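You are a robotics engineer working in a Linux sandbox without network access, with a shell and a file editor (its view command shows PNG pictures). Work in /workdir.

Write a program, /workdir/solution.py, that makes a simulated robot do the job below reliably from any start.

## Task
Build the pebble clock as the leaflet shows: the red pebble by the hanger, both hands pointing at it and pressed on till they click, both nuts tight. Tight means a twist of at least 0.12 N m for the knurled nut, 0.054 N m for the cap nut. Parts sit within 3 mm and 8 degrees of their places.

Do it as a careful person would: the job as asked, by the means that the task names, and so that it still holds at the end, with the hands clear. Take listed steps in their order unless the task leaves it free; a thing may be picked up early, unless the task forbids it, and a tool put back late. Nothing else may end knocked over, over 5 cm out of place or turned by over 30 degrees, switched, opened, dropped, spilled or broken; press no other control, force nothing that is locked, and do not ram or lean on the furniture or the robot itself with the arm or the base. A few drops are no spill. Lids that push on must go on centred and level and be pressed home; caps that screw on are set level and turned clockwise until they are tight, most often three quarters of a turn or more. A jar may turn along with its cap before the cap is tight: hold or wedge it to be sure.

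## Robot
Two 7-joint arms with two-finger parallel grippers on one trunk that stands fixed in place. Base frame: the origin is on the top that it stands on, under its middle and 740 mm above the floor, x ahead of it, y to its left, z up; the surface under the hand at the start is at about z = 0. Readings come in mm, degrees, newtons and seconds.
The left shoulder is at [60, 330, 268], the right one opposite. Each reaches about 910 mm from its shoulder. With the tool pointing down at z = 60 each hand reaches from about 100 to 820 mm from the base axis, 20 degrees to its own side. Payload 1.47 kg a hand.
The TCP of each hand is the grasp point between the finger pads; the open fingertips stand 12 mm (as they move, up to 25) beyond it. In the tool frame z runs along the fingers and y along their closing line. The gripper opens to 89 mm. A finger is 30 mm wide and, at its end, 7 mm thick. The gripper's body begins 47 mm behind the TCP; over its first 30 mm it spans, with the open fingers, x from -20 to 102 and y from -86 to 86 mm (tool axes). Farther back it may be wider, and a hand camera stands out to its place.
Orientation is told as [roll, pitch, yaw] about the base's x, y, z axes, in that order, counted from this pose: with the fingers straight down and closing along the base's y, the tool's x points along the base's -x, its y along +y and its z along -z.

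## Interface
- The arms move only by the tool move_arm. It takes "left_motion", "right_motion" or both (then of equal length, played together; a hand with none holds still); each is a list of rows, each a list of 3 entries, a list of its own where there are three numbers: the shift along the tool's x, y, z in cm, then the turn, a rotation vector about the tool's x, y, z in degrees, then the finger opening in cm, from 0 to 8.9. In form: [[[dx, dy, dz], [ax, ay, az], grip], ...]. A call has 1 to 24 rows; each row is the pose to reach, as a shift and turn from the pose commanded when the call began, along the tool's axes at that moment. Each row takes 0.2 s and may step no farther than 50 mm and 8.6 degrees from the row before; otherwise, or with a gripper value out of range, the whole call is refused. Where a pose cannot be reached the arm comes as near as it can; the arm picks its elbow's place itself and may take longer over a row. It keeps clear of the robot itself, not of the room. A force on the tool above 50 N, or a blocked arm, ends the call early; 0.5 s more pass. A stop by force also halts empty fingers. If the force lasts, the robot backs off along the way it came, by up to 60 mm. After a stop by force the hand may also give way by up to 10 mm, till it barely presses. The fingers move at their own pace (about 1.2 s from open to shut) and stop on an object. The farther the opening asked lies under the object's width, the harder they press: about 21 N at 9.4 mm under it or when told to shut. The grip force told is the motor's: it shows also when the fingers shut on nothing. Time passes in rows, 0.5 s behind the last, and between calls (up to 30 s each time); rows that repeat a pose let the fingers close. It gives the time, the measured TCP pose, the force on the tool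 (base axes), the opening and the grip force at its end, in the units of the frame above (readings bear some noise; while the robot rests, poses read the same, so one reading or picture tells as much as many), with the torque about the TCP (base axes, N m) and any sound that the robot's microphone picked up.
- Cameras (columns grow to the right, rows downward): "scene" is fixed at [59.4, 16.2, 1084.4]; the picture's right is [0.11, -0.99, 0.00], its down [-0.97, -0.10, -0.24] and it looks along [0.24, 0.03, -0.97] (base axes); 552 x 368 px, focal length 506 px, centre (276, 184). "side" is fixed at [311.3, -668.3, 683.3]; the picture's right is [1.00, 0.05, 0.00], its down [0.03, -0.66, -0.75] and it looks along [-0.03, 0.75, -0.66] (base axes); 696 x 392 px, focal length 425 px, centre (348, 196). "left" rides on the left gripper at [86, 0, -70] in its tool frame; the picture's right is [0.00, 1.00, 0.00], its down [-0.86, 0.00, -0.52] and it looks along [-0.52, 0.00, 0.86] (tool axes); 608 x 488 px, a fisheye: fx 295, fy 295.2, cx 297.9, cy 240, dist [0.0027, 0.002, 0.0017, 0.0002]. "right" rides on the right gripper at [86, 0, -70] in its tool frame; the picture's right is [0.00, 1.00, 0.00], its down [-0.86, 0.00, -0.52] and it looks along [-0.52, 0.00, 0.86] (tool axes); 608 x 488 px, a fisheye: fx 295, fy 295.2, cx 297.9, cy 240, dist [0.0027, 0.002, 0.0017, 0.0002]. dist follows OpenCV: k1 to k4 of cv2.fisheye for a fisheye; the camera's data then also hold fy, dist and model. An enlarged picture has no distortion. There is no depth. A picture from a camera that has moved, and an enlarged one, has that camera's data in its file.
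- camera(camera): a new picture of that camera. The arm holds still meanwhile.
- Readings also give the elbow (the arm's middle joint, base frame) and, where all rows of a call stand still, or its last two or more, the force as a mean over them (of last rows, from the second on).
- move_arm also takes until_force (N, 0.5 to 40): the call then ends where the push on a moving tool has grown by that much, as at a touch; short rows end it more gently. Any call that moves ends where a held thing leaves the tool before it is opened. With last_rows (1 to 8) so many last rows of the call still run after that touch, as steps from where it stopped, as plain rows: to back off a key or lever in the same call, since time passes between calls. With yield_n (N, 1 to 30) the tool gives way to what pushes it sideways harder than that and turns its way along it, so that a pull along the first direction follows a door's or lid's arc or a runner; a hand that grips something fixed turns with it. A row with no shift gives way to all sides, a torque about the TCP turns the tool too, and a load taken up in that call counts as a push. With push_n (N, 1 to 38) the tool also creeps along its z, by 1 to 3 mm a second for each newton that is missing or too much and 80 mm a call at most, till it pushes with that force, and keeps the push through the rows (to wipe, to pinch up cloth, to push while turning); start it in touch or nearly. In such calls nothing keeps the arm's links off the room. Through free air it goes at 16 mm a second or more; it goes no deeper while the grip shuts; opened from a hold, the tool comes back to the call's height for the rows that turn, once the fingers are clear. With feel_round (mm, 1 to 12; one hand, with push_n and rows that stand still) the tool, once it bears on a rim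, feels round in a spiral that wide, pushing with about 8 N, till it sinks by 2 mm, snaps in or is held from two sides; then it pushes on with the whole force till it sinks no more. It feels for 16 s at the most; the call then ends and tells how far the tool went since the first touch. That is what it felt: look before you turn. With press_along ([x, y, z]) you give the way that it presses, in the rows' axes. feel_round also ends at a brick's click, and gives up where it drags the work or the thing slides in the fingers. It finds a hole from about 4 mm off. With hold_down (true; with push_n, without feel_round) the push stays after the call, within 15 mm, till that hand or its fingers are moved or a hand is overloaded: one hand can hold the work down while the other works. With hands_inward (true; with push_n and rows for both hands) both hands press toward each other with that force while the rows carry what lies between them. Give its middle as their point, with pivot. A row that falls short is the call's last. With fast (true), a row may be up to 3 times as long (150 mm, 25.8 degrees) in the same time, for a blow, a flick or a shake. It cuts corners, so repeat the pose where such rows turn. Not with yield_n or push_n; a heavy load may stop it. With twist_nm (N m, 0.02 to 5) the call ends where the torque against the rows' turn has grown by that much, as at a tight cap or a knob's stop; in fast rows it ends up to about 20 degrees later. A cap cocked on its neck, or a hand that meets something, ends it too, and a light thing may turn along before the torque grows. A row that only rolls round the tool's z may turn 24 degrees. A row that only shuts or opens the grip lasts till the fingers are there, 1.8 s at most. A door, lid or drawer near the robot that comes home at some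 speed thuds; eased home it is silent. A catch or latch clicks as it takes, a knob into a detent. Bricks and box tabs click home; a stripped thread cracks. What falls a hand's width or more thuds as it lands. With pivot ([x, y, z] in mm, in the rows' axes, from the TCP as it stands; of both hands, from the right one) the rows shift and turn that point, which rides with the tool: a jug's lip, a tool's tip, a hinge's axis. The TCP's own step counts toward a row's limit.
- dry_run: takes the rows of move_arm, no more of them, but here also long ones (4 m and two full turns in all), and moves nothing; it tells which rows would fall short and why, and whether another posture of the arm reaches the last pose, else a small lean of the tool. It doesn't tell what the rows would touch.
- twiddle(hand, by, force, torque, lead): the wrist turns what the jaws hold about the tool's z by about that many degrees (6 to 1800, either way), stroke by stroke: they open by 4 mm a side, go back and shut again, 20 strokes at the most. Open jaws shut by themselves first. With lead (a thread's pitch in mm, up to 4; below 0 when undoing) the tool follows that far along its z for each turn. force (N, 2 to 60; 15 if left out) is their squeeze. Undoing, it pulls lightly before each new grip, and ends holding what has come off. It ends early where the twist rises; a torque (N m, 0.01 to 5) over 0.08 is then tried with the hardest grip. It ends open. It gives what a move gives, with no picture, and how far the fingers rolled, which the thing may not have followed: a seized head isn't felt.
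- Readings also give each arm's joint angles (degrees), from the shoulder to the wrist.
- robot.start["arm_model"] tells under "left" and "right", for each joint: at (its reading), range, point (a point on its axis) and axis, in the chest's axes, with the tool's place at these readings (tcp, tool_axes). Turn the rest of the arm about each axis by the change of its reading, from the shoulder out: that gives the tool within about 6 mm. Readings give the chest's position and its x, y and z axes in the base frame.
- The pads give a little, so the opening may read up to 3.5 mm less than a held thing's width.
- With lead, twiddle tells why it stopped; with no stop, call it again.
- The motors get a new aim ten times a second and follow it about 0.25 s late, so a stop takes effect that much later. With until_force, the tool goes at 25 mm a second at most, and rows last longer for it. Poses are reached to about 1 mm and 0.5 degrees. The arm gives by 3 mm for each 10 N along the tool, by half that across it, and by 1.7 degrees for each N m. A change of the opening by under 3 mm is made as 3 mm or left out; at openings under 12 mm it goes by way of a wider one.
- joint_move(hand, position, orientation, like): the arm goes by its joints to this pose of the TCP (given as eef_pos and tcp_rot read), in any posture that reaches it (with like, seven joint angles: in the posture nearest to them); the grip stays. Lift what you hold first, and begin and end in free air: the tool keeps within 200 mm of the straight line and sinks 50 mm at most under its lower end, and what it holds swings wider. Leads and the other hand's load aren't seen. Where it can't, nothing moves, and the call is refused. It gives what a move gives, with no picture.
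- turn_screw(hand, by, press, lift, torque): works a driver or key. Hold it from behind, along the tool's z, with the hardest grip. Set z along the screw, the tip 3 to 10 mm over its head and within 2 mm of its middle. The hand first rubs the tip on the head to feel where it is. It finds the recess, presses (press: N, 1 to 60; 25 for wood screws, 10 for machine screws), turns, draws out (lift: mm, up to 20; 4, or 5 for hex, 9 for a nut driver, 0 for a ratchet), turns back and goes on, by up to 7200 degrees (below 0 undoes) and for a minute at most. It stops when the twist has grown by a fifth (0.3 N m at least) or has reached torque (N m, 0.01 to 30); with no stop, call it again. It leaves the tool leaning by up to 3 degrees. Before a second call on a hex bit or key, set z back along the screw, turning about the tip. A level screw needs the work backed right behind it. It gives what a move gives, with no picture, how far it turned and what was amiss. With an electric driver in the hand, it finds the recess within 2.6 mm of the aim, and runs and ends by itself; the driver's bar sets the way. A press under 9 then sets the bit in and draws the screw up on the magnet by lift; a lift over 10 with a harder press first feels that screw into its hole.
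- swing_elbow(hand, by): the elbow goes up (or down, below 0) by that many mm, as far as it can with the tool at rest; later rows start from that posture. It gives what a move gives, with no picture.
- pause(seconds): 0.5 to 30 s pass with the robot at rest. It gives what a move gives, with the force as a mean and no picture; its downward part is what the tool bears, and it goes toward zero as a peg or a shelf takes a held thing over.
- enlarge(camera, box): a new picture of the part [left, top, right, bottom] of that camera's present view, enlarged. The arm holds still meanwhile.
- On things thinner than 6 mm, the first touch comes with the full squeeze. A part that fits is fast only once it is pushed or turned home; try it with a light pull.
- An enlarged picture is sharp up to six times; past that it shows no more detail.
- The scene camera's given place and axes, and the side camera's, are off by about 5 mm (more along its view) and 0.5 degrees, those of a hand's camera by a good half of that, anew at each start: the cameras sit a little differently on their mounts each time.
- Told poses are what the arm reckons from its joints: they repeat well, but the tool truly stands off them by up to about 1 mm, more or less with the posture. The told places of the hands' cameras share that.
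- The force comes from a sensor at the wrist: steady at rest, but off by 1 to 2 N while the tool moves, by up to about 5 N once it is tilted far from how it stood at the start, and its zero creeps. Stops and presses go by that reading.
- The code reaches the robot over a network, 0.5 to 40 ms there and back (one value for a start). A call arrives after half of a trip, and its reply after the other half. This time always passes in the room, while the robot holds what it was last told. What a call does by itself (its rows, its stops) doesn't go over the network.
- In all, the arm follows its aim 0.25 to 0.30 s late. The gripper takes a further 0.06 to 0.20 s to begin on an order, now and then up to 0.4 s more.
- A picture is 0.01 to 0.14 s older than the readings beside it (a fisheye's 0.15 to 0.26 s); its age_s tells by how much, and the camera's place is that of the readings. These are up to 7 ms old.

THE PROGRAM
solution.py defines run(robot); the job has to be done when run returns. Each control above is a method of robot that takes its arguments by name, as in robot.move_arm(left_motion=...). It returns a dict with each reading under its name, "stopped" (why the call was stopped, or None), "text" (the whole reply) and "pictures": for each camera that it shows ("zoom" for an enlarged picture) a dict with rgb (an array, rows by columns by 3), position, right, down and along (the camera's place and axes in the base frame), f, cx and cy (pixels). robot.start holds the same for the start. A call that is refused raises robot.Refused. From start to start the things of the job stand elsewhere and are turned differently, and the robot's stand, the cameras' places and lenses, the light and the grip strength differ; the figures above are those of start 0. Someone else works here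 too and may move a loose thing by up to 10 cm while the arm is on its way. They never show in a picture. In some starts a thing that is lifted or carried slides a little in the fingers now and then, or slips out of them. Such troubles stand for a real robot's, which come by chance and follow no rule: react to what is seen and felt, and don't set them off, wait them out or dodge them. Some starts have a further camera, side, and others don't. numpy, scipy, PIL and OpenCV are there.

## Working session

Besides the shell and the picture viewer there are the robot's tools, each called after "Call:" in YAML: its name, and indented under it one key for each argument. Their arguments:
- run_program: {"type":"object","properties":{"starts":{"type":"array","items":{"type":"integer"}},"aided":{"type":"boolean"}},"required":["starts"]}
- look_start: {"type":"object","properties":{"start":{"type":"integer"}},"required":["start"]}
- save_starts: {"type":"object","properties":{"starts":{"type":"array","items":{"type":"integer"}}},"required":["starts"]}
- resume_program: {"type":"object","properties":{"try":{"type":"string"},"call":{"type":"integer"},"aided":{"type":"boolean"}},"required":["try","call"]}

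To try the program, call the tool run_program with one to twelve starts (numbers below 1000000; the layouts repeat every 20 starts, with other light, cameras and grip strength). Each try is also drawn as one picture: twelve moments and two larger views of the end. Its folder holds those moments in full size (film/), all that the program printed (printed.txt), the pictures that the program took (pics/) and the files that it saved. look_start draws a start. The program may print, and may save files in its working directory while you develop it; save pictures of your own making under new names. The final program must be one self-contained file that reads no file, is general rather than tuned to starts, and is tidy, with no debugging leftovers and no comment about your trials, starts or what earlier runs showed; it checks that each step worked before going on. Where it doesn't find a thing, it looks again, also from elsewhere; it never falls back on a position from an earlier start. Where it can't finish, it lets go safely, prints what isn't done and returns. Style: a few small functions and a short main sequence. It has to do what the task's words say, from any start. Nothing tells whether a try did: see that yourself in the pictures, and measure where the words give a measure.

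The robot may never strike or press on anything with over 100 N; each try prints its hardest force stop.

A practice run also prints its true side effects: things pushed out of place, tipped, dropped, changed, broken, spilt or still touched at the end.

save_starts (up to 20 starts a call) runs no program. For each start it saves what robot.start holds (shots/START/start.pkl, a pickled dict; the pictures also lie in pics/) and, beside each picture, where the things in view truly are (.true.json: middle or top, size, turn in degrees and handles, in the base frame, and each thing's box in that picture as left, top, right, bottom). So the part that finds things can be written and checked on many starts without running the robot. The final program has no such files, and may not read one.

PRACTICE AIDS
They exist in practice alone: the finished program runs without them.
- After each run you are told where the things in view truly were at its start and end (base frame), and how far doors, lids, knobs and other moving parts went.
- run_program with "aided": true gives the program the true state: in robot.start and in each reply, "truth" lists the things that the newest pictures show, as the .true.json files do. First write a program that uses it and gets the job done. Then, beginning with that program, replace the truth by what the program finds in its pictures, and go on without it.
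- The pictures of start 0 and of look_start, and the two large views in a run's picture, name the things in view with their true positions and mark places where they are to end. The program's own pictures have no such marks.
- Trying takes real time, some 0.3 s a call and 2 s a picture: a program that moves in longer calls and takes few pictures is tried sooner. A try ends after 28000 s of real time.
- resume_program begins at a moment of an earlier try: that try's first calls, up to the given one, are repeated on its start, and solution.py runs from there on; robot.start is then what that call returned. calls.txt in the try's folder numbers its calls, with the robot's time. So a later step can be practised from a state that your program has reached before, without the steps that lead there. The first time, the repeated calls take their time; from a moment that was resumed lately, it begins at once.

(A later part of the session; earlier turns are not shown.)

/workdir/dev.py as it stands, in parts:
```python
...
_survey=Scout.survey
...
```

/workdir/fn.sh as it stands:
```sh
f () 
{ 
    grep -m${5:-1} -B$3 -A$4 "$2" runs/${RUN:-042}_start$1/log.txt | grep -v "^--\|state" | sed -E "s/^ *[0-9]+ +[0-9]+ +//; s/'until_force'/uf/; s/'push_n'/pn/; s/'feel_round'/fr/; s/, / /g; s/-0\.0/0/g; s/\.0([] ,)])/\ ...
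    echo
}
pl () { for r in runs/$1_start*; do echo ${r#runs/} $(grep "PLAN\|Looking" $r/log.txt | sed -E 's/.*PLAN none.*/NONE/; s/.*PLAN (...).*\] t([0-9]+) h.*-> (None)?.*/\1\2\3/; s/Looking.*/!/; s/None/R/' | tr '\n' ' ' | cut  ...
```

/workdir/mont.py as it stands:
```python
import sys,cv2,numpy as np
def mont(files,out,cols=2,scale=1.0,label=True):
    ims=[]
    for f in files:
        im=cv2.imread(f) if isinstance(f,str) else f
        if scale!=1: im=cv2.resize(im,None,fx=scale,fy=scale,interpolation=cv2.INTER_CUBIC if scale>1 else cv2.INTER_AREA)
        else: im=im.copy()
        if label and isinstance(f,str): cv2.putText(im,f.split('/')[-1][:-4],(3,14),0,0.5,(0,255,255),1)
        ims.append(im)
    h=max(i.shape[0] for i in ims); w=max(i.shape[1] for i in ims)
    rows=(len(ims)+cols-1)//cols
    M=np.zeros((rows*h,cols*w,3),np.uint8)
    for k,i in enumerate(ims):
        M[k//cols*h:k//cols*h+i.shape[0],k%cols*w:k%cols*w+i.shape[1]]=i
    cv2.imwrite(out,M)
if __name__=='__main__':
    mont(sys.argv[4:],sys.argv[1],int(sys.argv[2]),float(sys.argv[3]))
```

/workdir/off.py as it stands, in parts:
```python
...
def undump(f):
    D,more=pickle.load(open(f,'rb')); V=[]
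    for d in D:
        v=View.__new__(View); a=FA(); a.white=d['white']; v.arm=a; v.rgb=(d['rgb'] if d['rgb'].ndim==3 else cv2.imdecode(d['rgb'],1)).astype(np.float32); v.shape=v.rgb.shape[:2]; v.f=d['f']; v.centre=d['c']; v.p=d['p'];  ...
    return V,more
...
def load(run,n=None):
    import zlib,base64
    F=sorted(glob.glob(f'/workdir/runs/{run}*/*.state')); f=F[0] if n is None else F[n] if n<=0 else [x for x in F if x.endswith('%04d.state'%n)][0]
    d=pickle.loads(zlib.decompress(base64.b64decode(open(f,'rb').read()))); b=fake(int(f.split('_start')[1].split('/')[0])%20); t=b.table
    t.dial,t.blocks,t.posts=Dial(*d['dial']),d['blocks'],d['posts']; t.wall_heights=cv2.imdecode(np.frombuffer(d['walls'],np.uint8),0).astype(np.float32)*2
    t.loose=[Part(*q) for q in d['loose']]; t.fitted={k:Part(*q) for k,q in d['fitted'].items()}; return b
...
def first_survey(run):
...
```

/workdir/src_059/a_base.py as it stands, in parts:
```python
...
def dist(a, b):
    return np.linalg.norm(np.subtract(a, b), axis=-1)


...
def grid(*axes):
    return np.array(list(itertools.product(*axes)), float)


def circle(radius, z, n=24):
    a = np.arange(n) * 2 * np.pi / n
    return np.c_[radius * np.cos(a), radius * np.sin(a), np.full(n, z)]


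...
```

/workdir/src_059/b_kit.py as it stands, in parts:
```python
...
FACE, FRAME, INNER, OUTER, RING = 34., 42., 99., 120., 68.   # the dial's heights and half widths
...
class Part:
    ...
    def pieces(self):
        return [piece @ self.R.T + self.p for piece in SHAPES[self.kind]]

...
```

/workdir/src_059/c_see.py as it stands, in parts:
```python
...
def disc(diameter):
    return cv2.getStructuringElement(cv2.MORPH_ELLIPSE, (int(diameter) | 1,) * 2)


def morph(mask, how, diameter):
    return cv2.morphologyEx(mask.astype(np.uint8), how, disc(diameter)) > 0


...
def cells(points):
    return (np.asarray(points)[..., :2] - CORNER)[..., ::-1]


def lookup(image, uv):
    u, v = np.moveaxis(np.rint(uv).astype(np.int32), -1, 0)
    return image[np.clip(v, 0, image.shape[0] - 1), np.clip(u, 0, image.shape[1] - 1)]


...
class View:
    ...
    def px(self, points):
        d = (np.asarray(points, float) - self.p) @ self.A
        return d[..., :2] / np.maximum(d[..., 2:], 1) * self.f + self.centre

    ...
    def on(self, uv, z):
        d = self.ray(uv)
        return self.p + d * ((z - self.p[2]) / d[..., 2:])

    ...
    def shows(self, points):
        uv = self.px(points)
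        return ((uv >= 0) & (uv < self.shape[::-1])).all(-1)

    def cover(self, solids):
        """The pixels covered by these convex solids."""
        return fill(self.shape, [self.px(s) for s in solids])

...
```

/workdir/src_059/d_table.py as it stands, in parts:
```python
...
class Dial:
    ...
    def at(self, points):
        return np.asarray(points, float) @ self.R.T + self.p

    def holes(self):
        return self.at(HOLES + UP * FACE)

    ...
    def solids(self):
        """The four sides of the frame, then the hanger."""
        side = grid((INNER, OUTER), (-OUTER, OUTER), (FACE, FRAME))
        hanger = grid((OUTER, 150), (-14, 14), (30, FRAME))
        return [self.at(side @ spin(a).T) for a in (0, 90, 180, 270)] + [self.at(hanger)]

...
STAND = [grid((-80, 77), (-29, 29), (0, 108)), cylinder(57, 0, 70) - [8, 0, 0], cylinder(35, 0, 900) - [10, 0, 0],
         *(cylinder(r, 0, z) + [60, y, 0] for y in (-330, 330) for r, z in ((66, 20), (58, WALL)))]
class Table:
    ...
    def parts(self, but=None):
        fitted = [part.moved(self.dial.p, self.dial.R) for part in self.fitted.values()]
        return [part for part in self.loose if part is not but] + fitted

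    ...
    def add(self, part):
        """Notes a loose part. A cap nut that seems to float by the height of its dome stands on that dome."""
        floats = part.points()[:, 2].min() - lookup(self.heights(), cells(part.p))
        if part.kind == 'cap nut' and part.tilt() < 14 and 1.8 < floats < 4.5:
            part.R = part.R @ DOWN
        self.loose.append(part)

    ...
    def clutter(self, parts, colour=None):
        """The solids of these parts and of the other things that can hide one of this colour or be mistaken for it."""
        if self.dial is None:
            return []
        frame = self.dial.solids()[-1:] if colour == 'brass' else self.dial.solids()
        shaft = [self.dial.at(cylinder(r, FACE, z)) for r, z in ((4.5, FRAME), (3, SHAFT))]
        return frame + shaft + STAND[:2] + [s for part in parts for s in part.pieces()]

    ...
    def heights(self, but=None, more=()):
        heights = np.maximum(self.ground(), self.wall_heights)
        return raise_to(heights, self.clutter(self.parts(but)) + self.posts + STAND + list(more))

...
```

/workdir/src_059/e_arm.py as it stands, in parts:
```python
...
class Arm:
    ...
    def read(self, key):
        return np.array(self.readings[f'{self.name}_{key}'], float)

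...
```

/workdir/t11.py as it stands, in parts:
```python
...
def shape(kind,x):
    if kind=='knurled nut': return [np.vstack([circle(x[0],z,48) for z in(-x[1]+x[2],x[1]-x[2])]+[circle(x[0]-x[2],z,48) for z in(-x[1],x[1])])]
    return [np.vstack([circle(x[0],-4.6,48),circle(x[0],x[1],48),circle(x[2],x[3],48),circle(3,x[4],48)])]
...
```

```bash
cd /workdir && . ./fn.sh; export RUN=060 W=170; f 83 'DROP grey' 0 60 | grep -v "^strays\|^ *dial" | head -56
```

```text
DROP grey pebble [264 238 126]
#551 r 1 {} [264.2 238.7 125.3] [0 -50 164] F [-1 0 0.1] g40.0/0 
Looking again: dropped on purpose
route r [264 239 125] [260 -560 300] [[276 114 125] [272 -485 300]]
locate dark [387 528 9] 5 l [('bla' 0.47 0.04) ('gre' 0.5 0.04) ('hou' 0 0.07)] -> None  43s
route l [202 362 114] [201 247 164] [[229 336 114] [228 250 164]]
locate dark [185 330 9] 3 l [('bla' 0.6 0.37) ('gre' 0.8 0.61) ('hou' 0 0.39)] -> grey p [184.9 331.5 8] t126 h33 | true d[0 -0.1 -0.5] t126 y-68 24s
PLAN grey p [184.9 331.5 8] t126 h33 l yaw 14 lean 30 roll 24 off -26.9 depth 2.5 w 6 hold 4.3 -> None [301 49 168] yaw -120 tip 89 t11 short 0 cost [inf 42.8 inf] 12.1s
inspect #613 grey p [184.9 331.5 8] t126 h33 n 73 sc 0.84 fill 0.83 OK ('d' [-0.2 -0.4 0] [0 0 -1]) | true d[-0.3 -0.4 -0.6] t126 y-68.0
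#618 l 3 {uf: 4} [175 314.5 38.7] [27 28 27] F [-0.1 0.3 -0.2] g15.2/0 
#619 l 1 {} [175.3 314.4 38.3] [27 28 27] F [-0.3 0.4 -0.2] g5.5/26 
Looking again: the part slipped out of the fingers
locate dark [343 503 9] 5 l [('bla' 0 0.04) ('gre' 0 0.05) ('hou' 0 0.08)] -> None  36s
route l [183 388 115] [233 316 146] [[215 356 115] [252 302 146]]
locate dark [164 299 9] 3 l [('bla' 0.67 0.46) ('gre' 0.81 0.61) ('hou' 0 0.43)] -> grey p [164.8 300.6 8.8] t102 h31 | true d[-0.1 0.6 0] t102 y-70 15s
PLAN grey p [164.8 300.6 8.8] t102 h31 l yaw 31 lean 38 roll 0 off -12.5 depth 6.3 w 21.4 hold 3.6 -> None [505 395 31] yaw -254 tip 46 t110 short 0 cost [inf inf inf 120
#679 l 8 {} [166.6 300.2 108.8] [0 38 31] F [-0.5 -0.1 -0.2] g29.7/0  left hand out of reach approached as far as the arm can: row 6 (row 6
inspect #680 grey p [164.8 300.6 8.8] t102 h31 n 78 sc 0.85 fill 0.93 OK ('d' [0.4 -0.2 0] [0 0 0]) | true d[0.3 0.4 0] t102 y-70.0
#681 l 3 {} [166.9 300.3 107.9] [0 38 31] F [-0.2 0.1 -0.5] g29.7/0  left hand out of reach approached as far as the arm can: row 1 (row 1
#682 l 3 {uf: 4} [166.9 300.4 108] [0 38 31] F [-0.4 0 -0.5] g29.7/0  left hand out of reach approached as far as the arm can: row 1 (row 1
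Looking again: the fingers met something beside the grey pebble
#683 l 7 {} [167.1 301.1 217.7] [0 37 31] F [-0.8 -0.4 -0.4] g88.8/0   STOP5 the arm was blocked (arm near the robot's body)
Looking again: the left arm did not get where it should
#684 l 5 {} [167.2 301.1 231.4] [0 37 31] F [-0.3 0 -0.6] g88.8/0  left hand out of reach approached as far as the arm can: row 1 (row 1 
Looking again: the left arm did not get where it should
#685 l 4 {} [167.4 301.1 320.5] [0 37 31] F [-0.5 -0.1 -0.7] g88.8/0  
locate dark [164 299 9] 3 l [('bla' 0.63 0.42) ('gre' 0.83 0.67) ('hou' 0 0.42)] -> grey p [164.8 300.2 8.6] t102 h31 | true d[-0.1 0.3 -0.2] t102 y-70 20s
PLAN grey p [164.8 300.2 8.6] t102 h31 l yaw -179 lean -28 roll 0 off 12.5 depth 5.4 w 22 hold 2.7 -> None [518 463 33] yaw -179 tip 28 t102 short 0 cost [inf inf inf 94.
route l [232 402 157] [163 298 103] [[251 366 175] [200 289 175]]
#723 l 4 {} [251.8 366.4 175.1] [0 -20 -50] F [0.2 0.3 -0.6] g30.4/0  
#725 l 5 {} [162.1 298.3 109.4] [0 -28 -180] F [-0.2 0.2 -0.2] g30.4/0  left hand out of reach approached as far as the arm can: row 3 (row 3 
inspect #726 grey p [164.8 300.2 8.6] t102 h31 n 82 sc 0.87 fill 0.99 OK ('d' [-0.2 0.1 0] [0 0 1]) | true d[-0.3 0.3 -0.1] t102 y-70.0
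#727 l 3 {} [162.4 298.2 109.7] [0 -28 -180] F [-0.2 0.4 -0.5] g30.4/0  left hand out of reach approached as far as the arm can: row 1 (row 1 
#728 l 3 {} [162.4 298.2 109.7] [0 -28 -180] F [-0.3 0.3 -0.3] g30.4/0  left hand out of reach approached as far as the arm can: row 1 (row 1 
#729 l 3 {} [162.4 298.2 109.7] [0 -28 -180] F [-0.3 0.3 -0.4] g30.4/0  left hand out of reach approached as far as the arm can: row 1 (row 1 
#730 l 3 {} [162.4 298.2 109.7] [0 -28 -180] F [-0.3 0.3 -0.4] g30.4/0  left hand out of reach approached as far as the arm can: row 1 (row 1 
#731 l 3 {uf: 4} [162.4 298.2 109.7] [0 -28 -180] F [-0.2 0.3 -0.3] g30.4/0  left hand out of reach approached as far as the arm can: row 1 (row 1 
Looking again: the fingers met something beside the grey pebble
#732 l 3 {} [162.4 298.2 109.6] [0 -28 -180] F [-0.2 0.2 -0.5] g88.8/0  
locate dark [164 299 9] 3 l [('bla' 0.66 0.43) ('gre' 0.87 0.76) ('hou' 0 0.42)] -> grey p [164.8 300.3 8.6] t102 h31 | true d[-0.1 0.3 -0.2] t102 y-70 22s
PLAN grey p [164.8 300.3 8.6] t102 h31 l yaw -179 lean -28 roll 0 off 12.5 depth 5.4 w 21.9 hold 2.7 -> None [508 455 29] yaw -149 tip 10 t69 short 1.2 cost [inf inf inf 
route l [232 402 157] [163 298 103] [[251 366 175] [200 289 175]]
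#770 l 4 {} [250.5 366.7 175.3] [0 -20 -50] F [0.1 0.2 -0.8] g30.4/0  
#772 l 5 {} [163 299.2 109.2] [0 -28 -179] F [-0.4 0.4 -0.5] g30.4/0  left hand out of reach approached as far as the arm can: row 3 (row 3 
inspect #773 grey p [164.8 300.3 8.6] t102 h31 n 81 sc 0.88 fill 0.99 OK ('d' [-0.4 -0.2 0] [0 0 0]) | true d[-0.5 0.1 -0.2] t102 y-70.0
#774 l 3 {} [163.1 299.2 109.1] [0 -28 -179] F [-0.3 0.4 -0.6] g30.4/0  left hand out of reach approached as far as the arm can: row 1 (row 1 
#775 l 3 {} [163.1 299.2 109.1] [0 -28 -179] F [-0.4 0.4 -0.6] g30.4/0  left hand out of reach approached as far as the arm can: row 1 (row 1 
#776 l 3 {} [163.1 299.2 109.1] [0 -28 -179] F [-0.2 0.3 -0.5] g30.4/0  left hand out of reach approached as far as the arm can: row 1 (row 1 
#777 l 3 {} [163.1 299.2 109.1] [0 -28 -179] F [-0.4 0.4 -0.5] g30.4/0  left hand out of reach approached as far as the arm can: row 1 (row 1 
#778 l 3 {uf: 4} [163.1 299.2 109.1] [0 -28 -179] F [-0.3 0.3 -0.6] g30.4/0  left hand out of reach approached as far as the arm can: row 1 (row 1 
Looking again: the fingers met something beside the grey pebble
#779 l 3 {} [163.1 299.2 109] [0 -28 -179] F [-0.4 0.4 -0.5] g88.8/0  
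```

```bash
cd /workdir && . ./fn.sh; export RUN=060 W=200; f 84 'DROP\|PLAN\|Looking\|FITTED' 0 0 75 | sed -E 's/ roll [-0-9]+//; s/ w [0-9.]+ hold / h/; s/ cost//; s/ [0-9.]+s$//; s/ short 0//' | cut -c1-150 | sed -n '4,62p'
```

```text
DROP black pebble [380 25 119]
Looking again: dropped on purpose
PLAN none black  [45.1 381.3 39.3] t117 h-40 [inf inf inf inf]
Looking again: a part is out of reach
PLAN none black  [311.7 412 8.4] t22 h148 [inf inf]
Looking again: a part is out of reach
PLAN black  [337.7 16.2 45.1] t125 h3 l yaw -2 lean 20 off -26.6 depth 0 h4.3 -> None [297 58 169] yaw -105 tip 89 t16 [inf 39.7 48.3]
PLAN black  [290.3 33.9 195.6] t16 h-104 r yaw -269 lean -15 off 0 depth 5.4 h4.9 -> [0 -68] [292 6 62] yaw -254 tip 4 t0 [26.6]
FITTED black  [293 7.9 43.4] t0 h157 2
PLAN grey p [217.5 367.3 9.4] t20 h161 l yaw -169 lean -20 off 10.7 depth 5.4 h1.8 -> [-34 59] [259 128 68] yaw -200 tip 39 t0 short 3.9 [72 97.3]
Looking again: the grey pebble is not in the fingers
PLAN red pe [350.4 -198.9 28.9] t0 h-152 r yaw -135 lean 0 off 0 depth 7.2 h6.9 -> [68 0] [359 75 61] yaw -195 tip 0 t0 [18.3]
DROP red pebble [350 -156 125]
Looking again: dropped on purpose
PLAN red pe [379.9 -203.1 30.1] t118 h93 r yaw 90 lean -10 off -23.7 depth -6.9 h3 -> None [306 86 172] yaw -240 tip 89 t39 [inf 50.2 37.5]
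PLAN red pe [290.4 113.5 194.7] t39 h118 l yaw -242 lean 10 off 9 depth 5.4 h3.4 -> [68 0] [359 72 65] yaw -242 tip 29 t0.6 [49.1]
PLAN red pe [359.6 73.3 45.3] t63 h-57 r yaw -57 lean 54 off -9 depth 7.2 h4.1 -> [68 0] [350 82 63] yaw -42 tip 9 t0 short 3.5 [51.5]
PLAN red pe [362.1 70.6 45.5] t65 h4 r yaw -176 lean -10 off -9 depth 6.3 h3.4 -> [68 0] [364 66 63] yaw -71 tip 55 t0 short 1.6 [62.6]
FITTED red pe [360.6 75.6 42.6] t0 h30 3
PLAN black  [350.4 -259 28.8] t0 h14 r yaw -184 lean 0 off 0 depth 7.2 h7.5 -> [-68 0] [224 75 61] yaw -184 tip 0 t0 [3.6]
Looking again: the black pebble is not where it was let go
PLAN black  [297.3 63 38.2] t42 h33 l yaw -237 lean 0 off -12.5 depth 2 h0.4 -> None [378 -90 41] yaw -177 tip 10 t43 [inf 90]
Looking again: the black pebble is not in the fingers
PLAN black  [476.6 -227.8 19.1] t0 h-66 r yaw -240 lean 0 off 0 depth 7.2 h5.7 -> [-68 0] [223 74 61] yaw -180 tip 0 t0 [10.7]
Looking again: something lies on the seat of the black pebble
Looking again: it found no way there; nothing moved
PLAN black  [295.7 63.7 37.7] t125 h-161 r yaw -172 lean 20 off -28.3 depth 1.6 h2.4 -> None [302 93 167] yaw -240 tip 89 t17 [16 inf 58.2 55.6]
Looking again: the black pebble is not in the fingers
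PLAN black  [521.1 -284 19.3] t0 h-82 r yaw -260 lean 10 off -9 depth 6.3 h4.7 -> [-68 0] [228 75 63] yaw -170 tip 10 t0 [25.6]
Looking again: something lies on the seat of the black pebble
PLAN black  [372.9 54.7 32.2] t143 h-165 l yaw -175 lean 20 off -26.2 depth -7.1 h1.9 -> None [348 66 169] yaw -105 tip 89 t35 [23.7 inf 82.2 84 inf]
Looking again: the black pebble is not in the fingers
PLAN none black  [372.2 54.5 34.1] t19 h-78 [inf inf]
Looking again: the black pebble is not under the fingertip
```

```bash
cd /workdir && . ./fn.sh; export RUN=060 W=220; f 84 'is not where it was let go' 7 5; f 84 'locate' 0 0 26 | sed -E 's/\| true d\[[^]]*\].*/OK/' | cut -c1-170
```

```text
#1341 r 3 {uf: 2.5} [224.2 75 59.8] [0 0 176] F [-1.5 0 0.9] g22.3/27  STOP3 touch
#1342 r 5 {pn: 10} [224.4 75.5 59.6] [0 0 176] F [-2.2 -3 9.1] g22.3/27 
#1343 r 5 {pn: 1} [224.4 75.3 59.7] [0 0 176] F [-1.8 0.2 0.5] g22.3/28 
#1344 r 1 {} [224.4 75.3 59.7] [0 0 176] F [-1.5 0 0.4] g31.7/0 
dial [292.2 75.3 0] 0.4 ('true' [291.5 74] 0)
inspect #1347 black  [224.2 74.8 43] t0 h13 n 0 sc 0.00 fill -1.00 NO ('d' [0 0 0] [0 0 0]) | true d[0.2 0.8 0.1] t0 y15.0
locate dark [224 75 43] 4 l [] -> None  16s
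Looking again: the black pebble is not where it was let go
strays 37 loose 12 fitted 3
locate dark [170 583 9] 2 l [] -> None  8s
locate dark [112 434 9] 2 l [] -> None  6s
locate dark [67 405 9] 5 l [('bla' 0.52 0.33) ('gre' 0.54 0.33) ('hou' 0.53 0.49)] -> None  30s
locate dark [174 216 9] 5 l [('bla' 0.66 0.32) ('gre' 0.76 0.33) ('hou' 0.78 0.45)] -> None  24s

locate dark [313 169 43] 3 l [('bla' 0.62 0.18) ('gre' 0.6 0.18) ('hou' 0.76 0.47)] -> hour h [311.1 169.5 32.5] t55 h-176 | true none 15s
locate dark [315 253 29] 3 l [('bla' 0.52 0.4) ('gre' 0.81 0.8) ('hou' 0 0.4)] -> grey p [316.9 251.4 29.2] t0 h126 OK
locate dark [260 254 29] 3 l [('bla' 0.59 0.42) ('gre' 0.73 0.76) ('hou' 0 0.37)] -> grey p [261.1 253 29.5] t0 h41 OK
locate dark [261 310 29] 3 l [('bla' 0.61 0.45) ('gre' 0.74 0.72) ('hou' 0.45 0.41)] -> grey p [262.8 308.7 29.2] t0 h-158 OK
locate dark [263 365 29] 3 l [('bla' 0.58 0.33) ('gre' 0.79 0.48) ('hou' 0 0.45)] -> grey p [264.5 364.9 29.2] t0 h83 OK
locate dark [226 353 9] 3 l [('bla' 0.63 0.16) ('gre' 0.67 0.16) ('hou' 0 0.42)] -> grey p [217.5 367.3 9.4] t20 h161 | true none 17s
locate dark [318 364 29] 3 l [('bla' 0.6 0.34) ('gre' 0.73 0.5) ('hou' 0 0.4)] -> grey p [320.3 363.2 29.1] t0 h-132 OK
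locate dark [316 308 29] 3 l [('bla' 0.6 0.48) ('gre' 0.72 0.75) ('hou' 0 0.45)] -> grey p [318.8 307.3 29.3] t0 h-137 OK
locate dark [374 307 29] 3 l [('bla' 0.58 0.46) ('gre' 0.74 0.78) ('hou' 0 0.42)] -> grey p [374.5 305.7 29.3] t0 h-179 OK
locate dark [376 363 29] 5 l [('bla' 0.5 0.24) ('gre' 0.74 0.42) ('hou' 0 0.3)] -> None  36s
locate dark [243 453 9] 2 l [] -> None  7s
locate dark [205 514 9] 2 l [] -> None  9s
locate dark [137 458 9] 2 l [] -> None  10s
locate dark [91 471 9] 2 l [] -> None  11s
locate dark [91 520 9] 2 l [] -> None  7s
locate dark [108 598 9] 2 l [] -> None  8s
locate dark [22 397 9] 2 l [] -> None  13s
locate dark [131 337 9] 5 l [('bla' 0.52 0.22) ('gre' 0.58 0.24) ('hou' 0.53 0.33)] -> None  52s
locate dark [341 84 43] 2 l [] -> None  8s
locate dark [304 55 43] 5 l [('bla' 0 0.13) ('gre' 0 0.15) ('hou' 0 0.42)] -> None  26s
locate dark [436 48 9] 2 l [] -> None  8s
locate dark [415 -67 9] 3 r [('bla' 0.84 0.73) ('gre' 0.65 0.62) ('hou' 0 0.44)] -> black  [421.5 -64.1 10.8] t89 h-142 OK
locate dark [316 -129 9] 5 r [('bla' 0 0.12) ('gre' 0 0.11) ('hou' 0 0.27)] -> None  29s
locate red [349 -199 29] 3 r [('red' 0.89 0.89) ('min' 0 0.38)] -> red pe [350.4 -198.9 28.9] t0 h-152 OK
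locate dark [350 -258 29] 3 r [('bla' 0.83 0.79) ('gre' 0.58 0.41) ('hou' 0 0.35)] -> black  [350.4 -259 28.8] t0 h14 OK
locate dark [333 -324 17] 5 r [('bla' 0 0.08) ('gre' 0 0.1) ('hou' 0 0.29)] -> None  28s
```

```bash
cd /workdir && ls runs/060_start84/*_loc.jpg | head -8 | tr '\n' ' '; ls runs/060_start84/13[45]* | tr '\n' ' '; python3 - <<'E'
import cv2,glob,numpy as np
d='/workdir/runs/060_start84/'
L=sorted(glob.glob(d+'*_loc.jpg'))
r=lambda f,w:(lambda a:cv2.resize(a,None,fx=w/608,fy=w/608,interpolation=cv2.INTER_AREA))(cv2.imread(f))
A=[r(L[0],260),r(L[5],260),r([f for f in L if int(f[-12:-8])>1347][0],260)]
from mont import mont
s=cv2.imread(sorted(glob.glob(d+'*_survey.jpg'))[0]); print(s.shape); s=cv2.resize(s,None,fx=1300/s.shape[1],fy=1300/s.shape[1],interpolation=cv2.INTER_AREA)
W=1300; M=np.vstack([np.pad(a,((0,0),(0,W-a.shape[1]),(0,0))) for a in A+[s]]); cv2.imwrite('/tmp/m.png',M)
E
```

```text
runs/060_start84/0096_loc.jpg runs/060_start84/0105_loc.jpg runs/060_start84/0114_loc.jpg runs/060_start84/0123_loc.jpg runs/060_start84/0132_loc.jpg runs/060_start84/0141_loc.jpg runs/060_start84/0152_loc.jpg runs/060_start84/0161_loc.jpg runs/060_start84/1347_ins.jpg runs/060_start84/1347_ins.pk (608, 4864, 3)
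```

View /tmp/m.png

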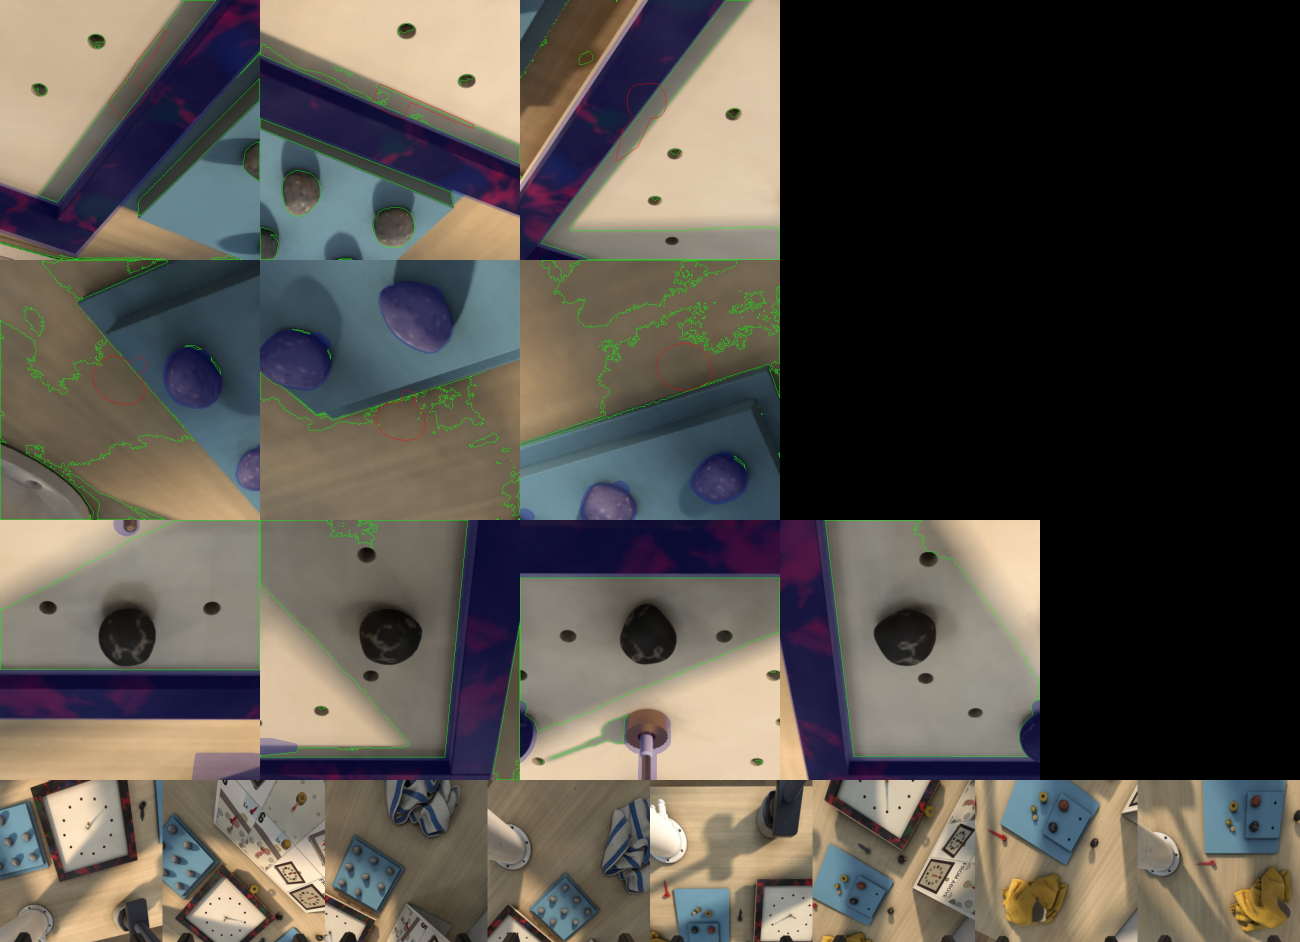

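```bash
cd /workdir && ls shots | sort -n | tr '\n' ' '; cat > t66.py <<'E'
from t63 import *
import re
def chroma(rgb,white):
    r,g,b=np.moveaxis(np.log(rgb/white+.03),-1,0); return np.stack([r-b,g-(r+b)/2,(r+g+b)/3],-1)
if __name__=='__main__':
  seen=set(); out=[]
  for d in sorted(glob.glob('runs/0[456][0-9]_start*'))[::-1]:
    s=int(d.split('start')[1])
    if s in seen or not glob.glob(d+'/00[5-9][0-9]_survey.jpg') or not glob.glob(d+'/*.state'): continue
    try: V,dial,arms=first_survey(d[5:])
    except Exception as e: continue
    seen.add(s); pts=dial.at(grid(range(-95,96,2),range(-95,96,2),[FACE])); pts=pts[(dist(pts[:,None],dial.holes()).min(1)>7)&(dist(pts[:,:2],dial.p[:2])>12)]
    C=np.vstack([chroma(lookup(v.rgb,v.px(pts))[v.shows(pts)&~lookup(v.hidden,v.px(pts))&(lookup(v.cover(dial.solids()),v.px(pts))==0)],v.arm.white) for v in V])
    o=np.argsort(C[:,2]); n=len(o); lo=np.median(C[o[int(.01*n):int(.04*n)]],0); hi=np.median(C[o[int(.9*n):]],0)
    out.append((round(lo[0],2),s,d[5:8],lo.round(2),hi.round(2)))
  for o in sorted(out,key=lambda o:o[0])[:16]: print(*o[1:])
  print(len(out))
E
python3 t66.py
```

```text
0 1 2 3 4 5 6 7 8 9 10 11 12 13 14 15 16 17 18 19 84 060 [-0.16 -0.01 -0.56] [0.01 0.   0.12]
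110 051 [-0.1  -0.   -0.45] [0.05 0.01 0.21]
79 046 [-0.09 -0.   -0.39] [0.01 0.   0.09]
39 045 [-0.06  0.   -0.41] [0.01 0.01 0.15]
99 055 [-0.05 -0.   -0.47] [-0.01 -0.    0.13]
47 045 [-0.05  0.   -0.47] [0.05 0.   0.21]
122 051 [-0.04 -0.   -0.27] [0.01 0.   0.19]
0 042 [-0.04 -0.   -0.54] [-0.01 -0.    0.12]
32 044 [-0.03 -0.   -0.28] [0.02 0.   0.12]
87 060 [-0.01 -0.   -0.23] [-0.01  0.    0.09]
67 058 [-0.01 -0.   -0.26] [-0.   -0.    0.12]
82 053 [-0.01 -0.   -0.31] [-0.02  0.    0.16]
142 051 [-0.01 -0.   -0.22] [-0.   -0.    0.07]
76 046 [-0.01  0.   -0.4 ] [-0.01 -0.    0.12]
51 045 [-0.01 -0.   -0.34] [0.03 0.   0.15]
44 045 [-0.01 -0.01 -0.26] [-0.   -0.    0.12]
71
```

```bash
cd /workdir && cat > t67.py <<'E'
from t66 import *
def all_views(run,upto):
    d=glob.glob(f'/workdir/runs/{run}')[0]; st=pickle.loads(zlib.decompress(base64.b64decode(open(sorted(glob.glob(d+'/*.state'))[0],'rb').read())))
    calls=[l.split() for l in open(d+'/calls.txt')]; k=sum(1 for c in calls if c[-1]=='enlarge' and int(c[0])<=upto)
    for z in sorted(glob.glob(d+'/pics/*_zoom.json'),key=lambda s:int(s.split('/')[-1].split('_')[0]))[:k]:
        c=json.load(open(z)); yield z,c,st
def samples(run):
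    b=load(run,0); t=b.table; n0=int(sorted(glob.glob(f'runs/{run}/*.state'))[0][-10:-6]); S={k:[] for k in ('face','wood','mat','grey','black')}
    V=first_survey(run)[0]
    for f in sorted(glob.glob(f'runs/{run}/*_loc.pk'))[:14]: V+=undump(f)[0]
    P=[q for q in t.loose if q.p[2]>15 or 'black' in q.kind]
    H=t.heights(); free=cv2.dilate(H,disc(41))==0
    for v in V:
        C=chroma(v.rgb,v.arm.white); hid=morph(v.hidden|v.cover(t.clutter(t.parts())+STAND),cv2.MORPH_DILATE,9); uv=np.indices(v.shape[::-1]).T
        body=morph(v.cover([t.dial.body()]+t.blocks),cv2.MORPH_DILATE,9)
        holes=morph(v.cover([circle(5,0)+h for h in t.dial.holes()]),cv2.MORPH_DILATE,5)
        g=v.on(uv,0)
        M=dict(face=v.cover([t.dial.at(grid((-96,96),(-96,96),[FACE]))])&~hid&~holes, wood=lookup(free,cells(g))&~hid&~body&(g[...,0]>130)&(g[...,0]<480)&(abs(g[...,1])<440),
               mat=v.cover(t.blocks)&~hid&~v.cover([t.dial.body()]))
        for k in ('grey','black'): M[k]=v.cover([q.p+(q.pieces()[0]-q.p)*.7 for q in P if k in q.kind and v.shows(q.p)])&~v.hidden&~v.cover([t.dial.body()])
        for k in S: S[k].append(C[M[k]][::7])
    return {k:np.vstack(x) for k,x in S.items()}
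if __name__=='__main__':
    ims=[]
    for run in ('060_start84','051_start110','060_start87'):
        S=samples(run)
        for ax in (2,1):
            im=np.zeros((300,420,3),np.float32)
            for k,col in (('mat',(1,.3,0)),('wood',(0,.6,1)),('face',(1,1,1)),('grey',(0,1,0)),('black',(1,0,1))):
                C=S[k]; h=np.histogram2d(-C[:,ax],C[:,0],(300,420),((-.5,2.5) if ax==2 else (-.075,.075),(-.9,.5)))[0]; h=cv2.GaussianBlur(h,(0,0),1); im+=np.clip(np.log1p(h/h.max()*200)/5.3,0,1)[...,None]*col
            im=np.uint8(im.clip(0,1)*255)
            for w in np.arange(-.8,.5,.2): cv2.line(im,(int((w+.9)*300),0),(int((w+.9)*300),300),(90,90,90) if abs(w)>.01 else (0,0,200))
            for l in ((0,.5,1,1.5,2) if ax==2 else (.5,1,1.5)): cv2.line(im,(0,int((l+.5)*100)),(420,int((l+.5)*100)),(90,90,90))
            ims.append(im)
    mont(ims[::2]+ims[1::2],'/tmp/m.png',3,1)
E
python3 t67.py
```

```text
/workdir/t67.py:30: RuntimeWarning: invalid value encountered in divide
  C=S[k]; h=np.histogram2d(-C[:,ax],C[:,0],(300,420),((-.5,2.5) if ax==2 else (-.075,.075),(-.9,.5)))[0]; h=cv2.GaussianBlur(h,(0,0),1); im+=np.clip(np.log1p(h/h.max()*200)/5.3,0,1)[...,None]*col
/workdir/t67.py:31: RuntimeWarning: invalid value encountered in cast
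  im=np.uint8(im.clip(0,1)*255)
```

View /tmp/m.png

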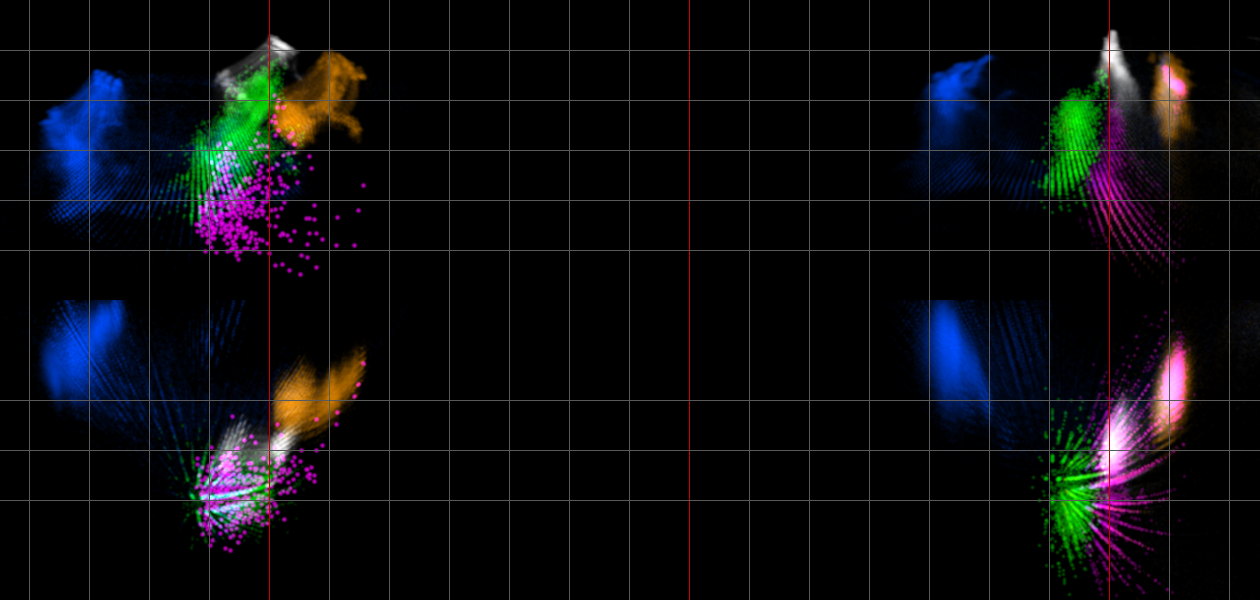

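```bash
cd /workdir && cat > t68.py <<'E'
from t66 import *
import os
def labelled(run):
    b=load(run,0); t=b.table; V=first_survey(run)[0]; out=[]
    for f in sorted(glob.glob(f'runs/{run}/*_loc.pk'))[:10]: V+=undump(f)[0][:3]
    P=[q for q in t.loose if q.p[2]>15 or 'black' in q.kind]; free=cv2.dilate(t.heights(),disc(41))==0
    for v in V:
        hid=morph(v.hidden|v.cover(t.clutter(t.parts())+STAND),cv2.MORPH_DILATE,9); uv=np.indices(v.shape[::-1]).T
        body=morph(v.cover([t.dial.body()]+t.blocks),cv2.MORPH_DILATE,9); holes=morph(v.cover([circle(5,0)+h for h in t.dial.holes()]),cv2.MORPH_DILATE,5); g=v.on(uv,0)
        M=dict(face=v.cover([t.dial.at(grid((-97,97),(-97,97),[FACE]))])&~hid&~holes, wood=lookup(free,cells(g))&~hid&~body&(g[...,0]>130)&(g[...,0]<480)&(abs(g[...,1])<440))
        for k in ('grey','black'): M[k]=v.cover([q.p+(q.pieces()[0]-q.p)*.8 for q in P if k in q.kind and v.shows(q.p) and (q.p[2]>25 or k=='black')])&~v.hidden&~v.cover([t.dial.body()])
        C=chroma(v.rgb,v.arm.white); C[...,1]=cv2.GaussianBlur(np.clip(C[...,1],-.04,.04),(0,0),2)
        out.append({k:C[m][::5] for k,m in M.items()})
    return {k:np.vstack([o[k] for o in out]) for k in out[0]}
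if __name__=='__main__':
    D={}
    for run in ('060_start84','051_start110','046_start79','045_start39','055_start99','045_start47','051_start122','060_start87','053_start82','051_start142','046_start76','060_start83'):
        try: D[run]=labelled(run)
        except Exception as e: print(run,repr(e)); continue
    pickle.dump(D,open('/tmp/D.pk','wb'))
E
python3 t68.py; cat > t69.py <<'E'
import pickle,numpy as np
D=pickle.load(open('/tmp/D.pk','rb'))
for run,S in D.items():
    F=S['face']; o=np.argsort(F[:,2]); n=len(o); lo=F[F[:,2]<min(-.2,np.percentile(F[:,2],5))]; W=S['wood']; wl=W[W[:,2]<np.percentile(W[:,2],10)]; G=S['grey']; B=S['black']
    P=lambda a,q:np.percentile(a,q).round(3).tolist() if len(a) else None
    print(run[4:],'face-shade w',P(lo[:,0],[5,50]),'t',P(lo[:,1],[5,50]),'l',P(lo[:,2],[5,50]),'| wood-shade w',P(wl[:,0],[5]),'t',P(wl[:,1],[5]),'l',P(wl[:,2],[5,50]))
    G1=G[G[:,2]>-.7]
    print('      grey light share %.2f'%(len(G1)/max(len(G),1)),'w',P(G1[:,0],[50,90]),'t',P(G1[:,1],[50,90]),'l',P(G[:,2],[50,90]),'| black l',P(B[:,2],[50,90]),'y',P((B[:,0]+4*B[:,1])[B[:,2]>-1.3],[50,90]))
E
python3 t69.py
```

```text
start84 face-shade w [-0.147, -0.11] t [-0.006, 0.001] l [-0.778, -0.632] | wood-shade w [0.048] t [0.02] l [-0.942, -0.862]
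      grey light share 0.32 w [-0.034, 0.001] t [-0.019, -0.014] l [-0.91, -0.429] | black l [-1.621, -1.138] y [-0.177, 0.035]
start110 face-shade w [-0.107, -0.059] t [-0.001, 0.008] l [-0.881, -0.684] | wood-shade w [0.085] t [0.024] l [-1.019, -0.844]
      grey light share 0.00 w None t None l None | black l [-1.451, -0.917] y [-0.078, 0.046]
start79 face-shade w [-0.098, -0.04] t [-0.001, 0.006] l [-0.709, -0.53] | wood-shade w [0.088] t [0.015] l [-0.651, -0.534]
      grey light share 0.11 w [-0.203, -0.179] t [-0.02, -0.015] l [-0.837, -0.69] | black l [-1.612, -1.062] y [-0.024, 0.091]
start39 face-shade w [-0.064, -0.029] t [-0.001, 0.007] l [-0.713, -0.434] | wood-shade w [0.094] t [0.019] l [-0.71, -0.597]
      grey light share 0.44 w [-0.177, -0.134] t [-0.02, -0.011] l [-0.75, -0.468] | black l [-1.648, -1.074] y [-0.077, 0.063]
start99 face-shade w [-0.061, -0.027] t [-0.009, -0.0] l [-0.567, -0.399] | wood-shade w [0.108] t [0.017] l [-0.868, -0.624]
      grey light share 0.00 w None t None l None | black l [-1.411, -0.893] y [-0.07, 0.03]
start47 face-shade w [-0.053, 0.022] t [-0.004, 0.012] l [-0.729, -0.521] | wood-shade w [0.088] t [0.016] l [-0.97, -0.759]
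      grey light share 0.54 w [-0.097, -0.051] t [-0.019, -0.012] l [-0.681, -0.421] | black l [-1.563, -1.089] y [-0.076, -0.021]
start122 face-shade w [-0.049, -0.007] t [-0.006, 0.004] l [-0.381, -0.276] | wood-shade w [0.128] t [0.019] l [-0.655, -0.441]
      grey light share 0.00 w None t None l None | black l [-1.319, -0.867] y [-0.116, -0.065]
start87 face-shade w [0.152, 0.776] t [-0.04, -0.04] l [-1.798, -1.338] | wood-shade w [-0.01] t [-0.021] l [-1.955, -0.772]
      grey light share 0.44 w [-0.126, -0.091] t [-0.027, -0.02] l [-0.73, -0.546] | black l [-1.034, -0.319] y [0.338, 0.379]
start82 face-shade w [-0.02, 0.027] t [-0.005, 0.009] l [-0.614, -0.398] | wood-shade w [0.173] t [0.021] l [-0.716, -0.438]
      grey light share 0.00 w None t None l None | black l [-1.357, -0.905] y [-0.068, -0.029]
start142 face-shade w [-0.016, 0.001] t [-0.008, 0.002] l [-0.563, -0.343] | wood-shade w [0.176] t [0.024] l [-0.617, -0.458]
      grey light share 0.00 w None t None l None | black l [-1.363, -0.921] y [-0.086, -0.04]
start76 face-shade w [-0.027, 0.002] t [-0.006, 0.005] l [-0.634, -0.335] | wood-shade w [0.172] t [0.022] l [-0.787, -0.581]
      grey light share 0.43 w [-0.142, -0.119] t [-0.025, -0.018] l [-0.745, -0.486] | black l [-1.503, -1.043] y [-0.052, 0.097]
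start83 face-shade w [-0.011, 0.007] t [-0.011, -0.002] l [-0.414, -0.257] | wood-shade w [-0.087] t [-0.04] l [-1.583, -0.786]
      grey light share 0.66 w [-0.092, -0.063] t [-0.025, -0.016] l [-0.623, -0.49] | black l [-1.367, -0.921] y [-0.041, 0.021]
```

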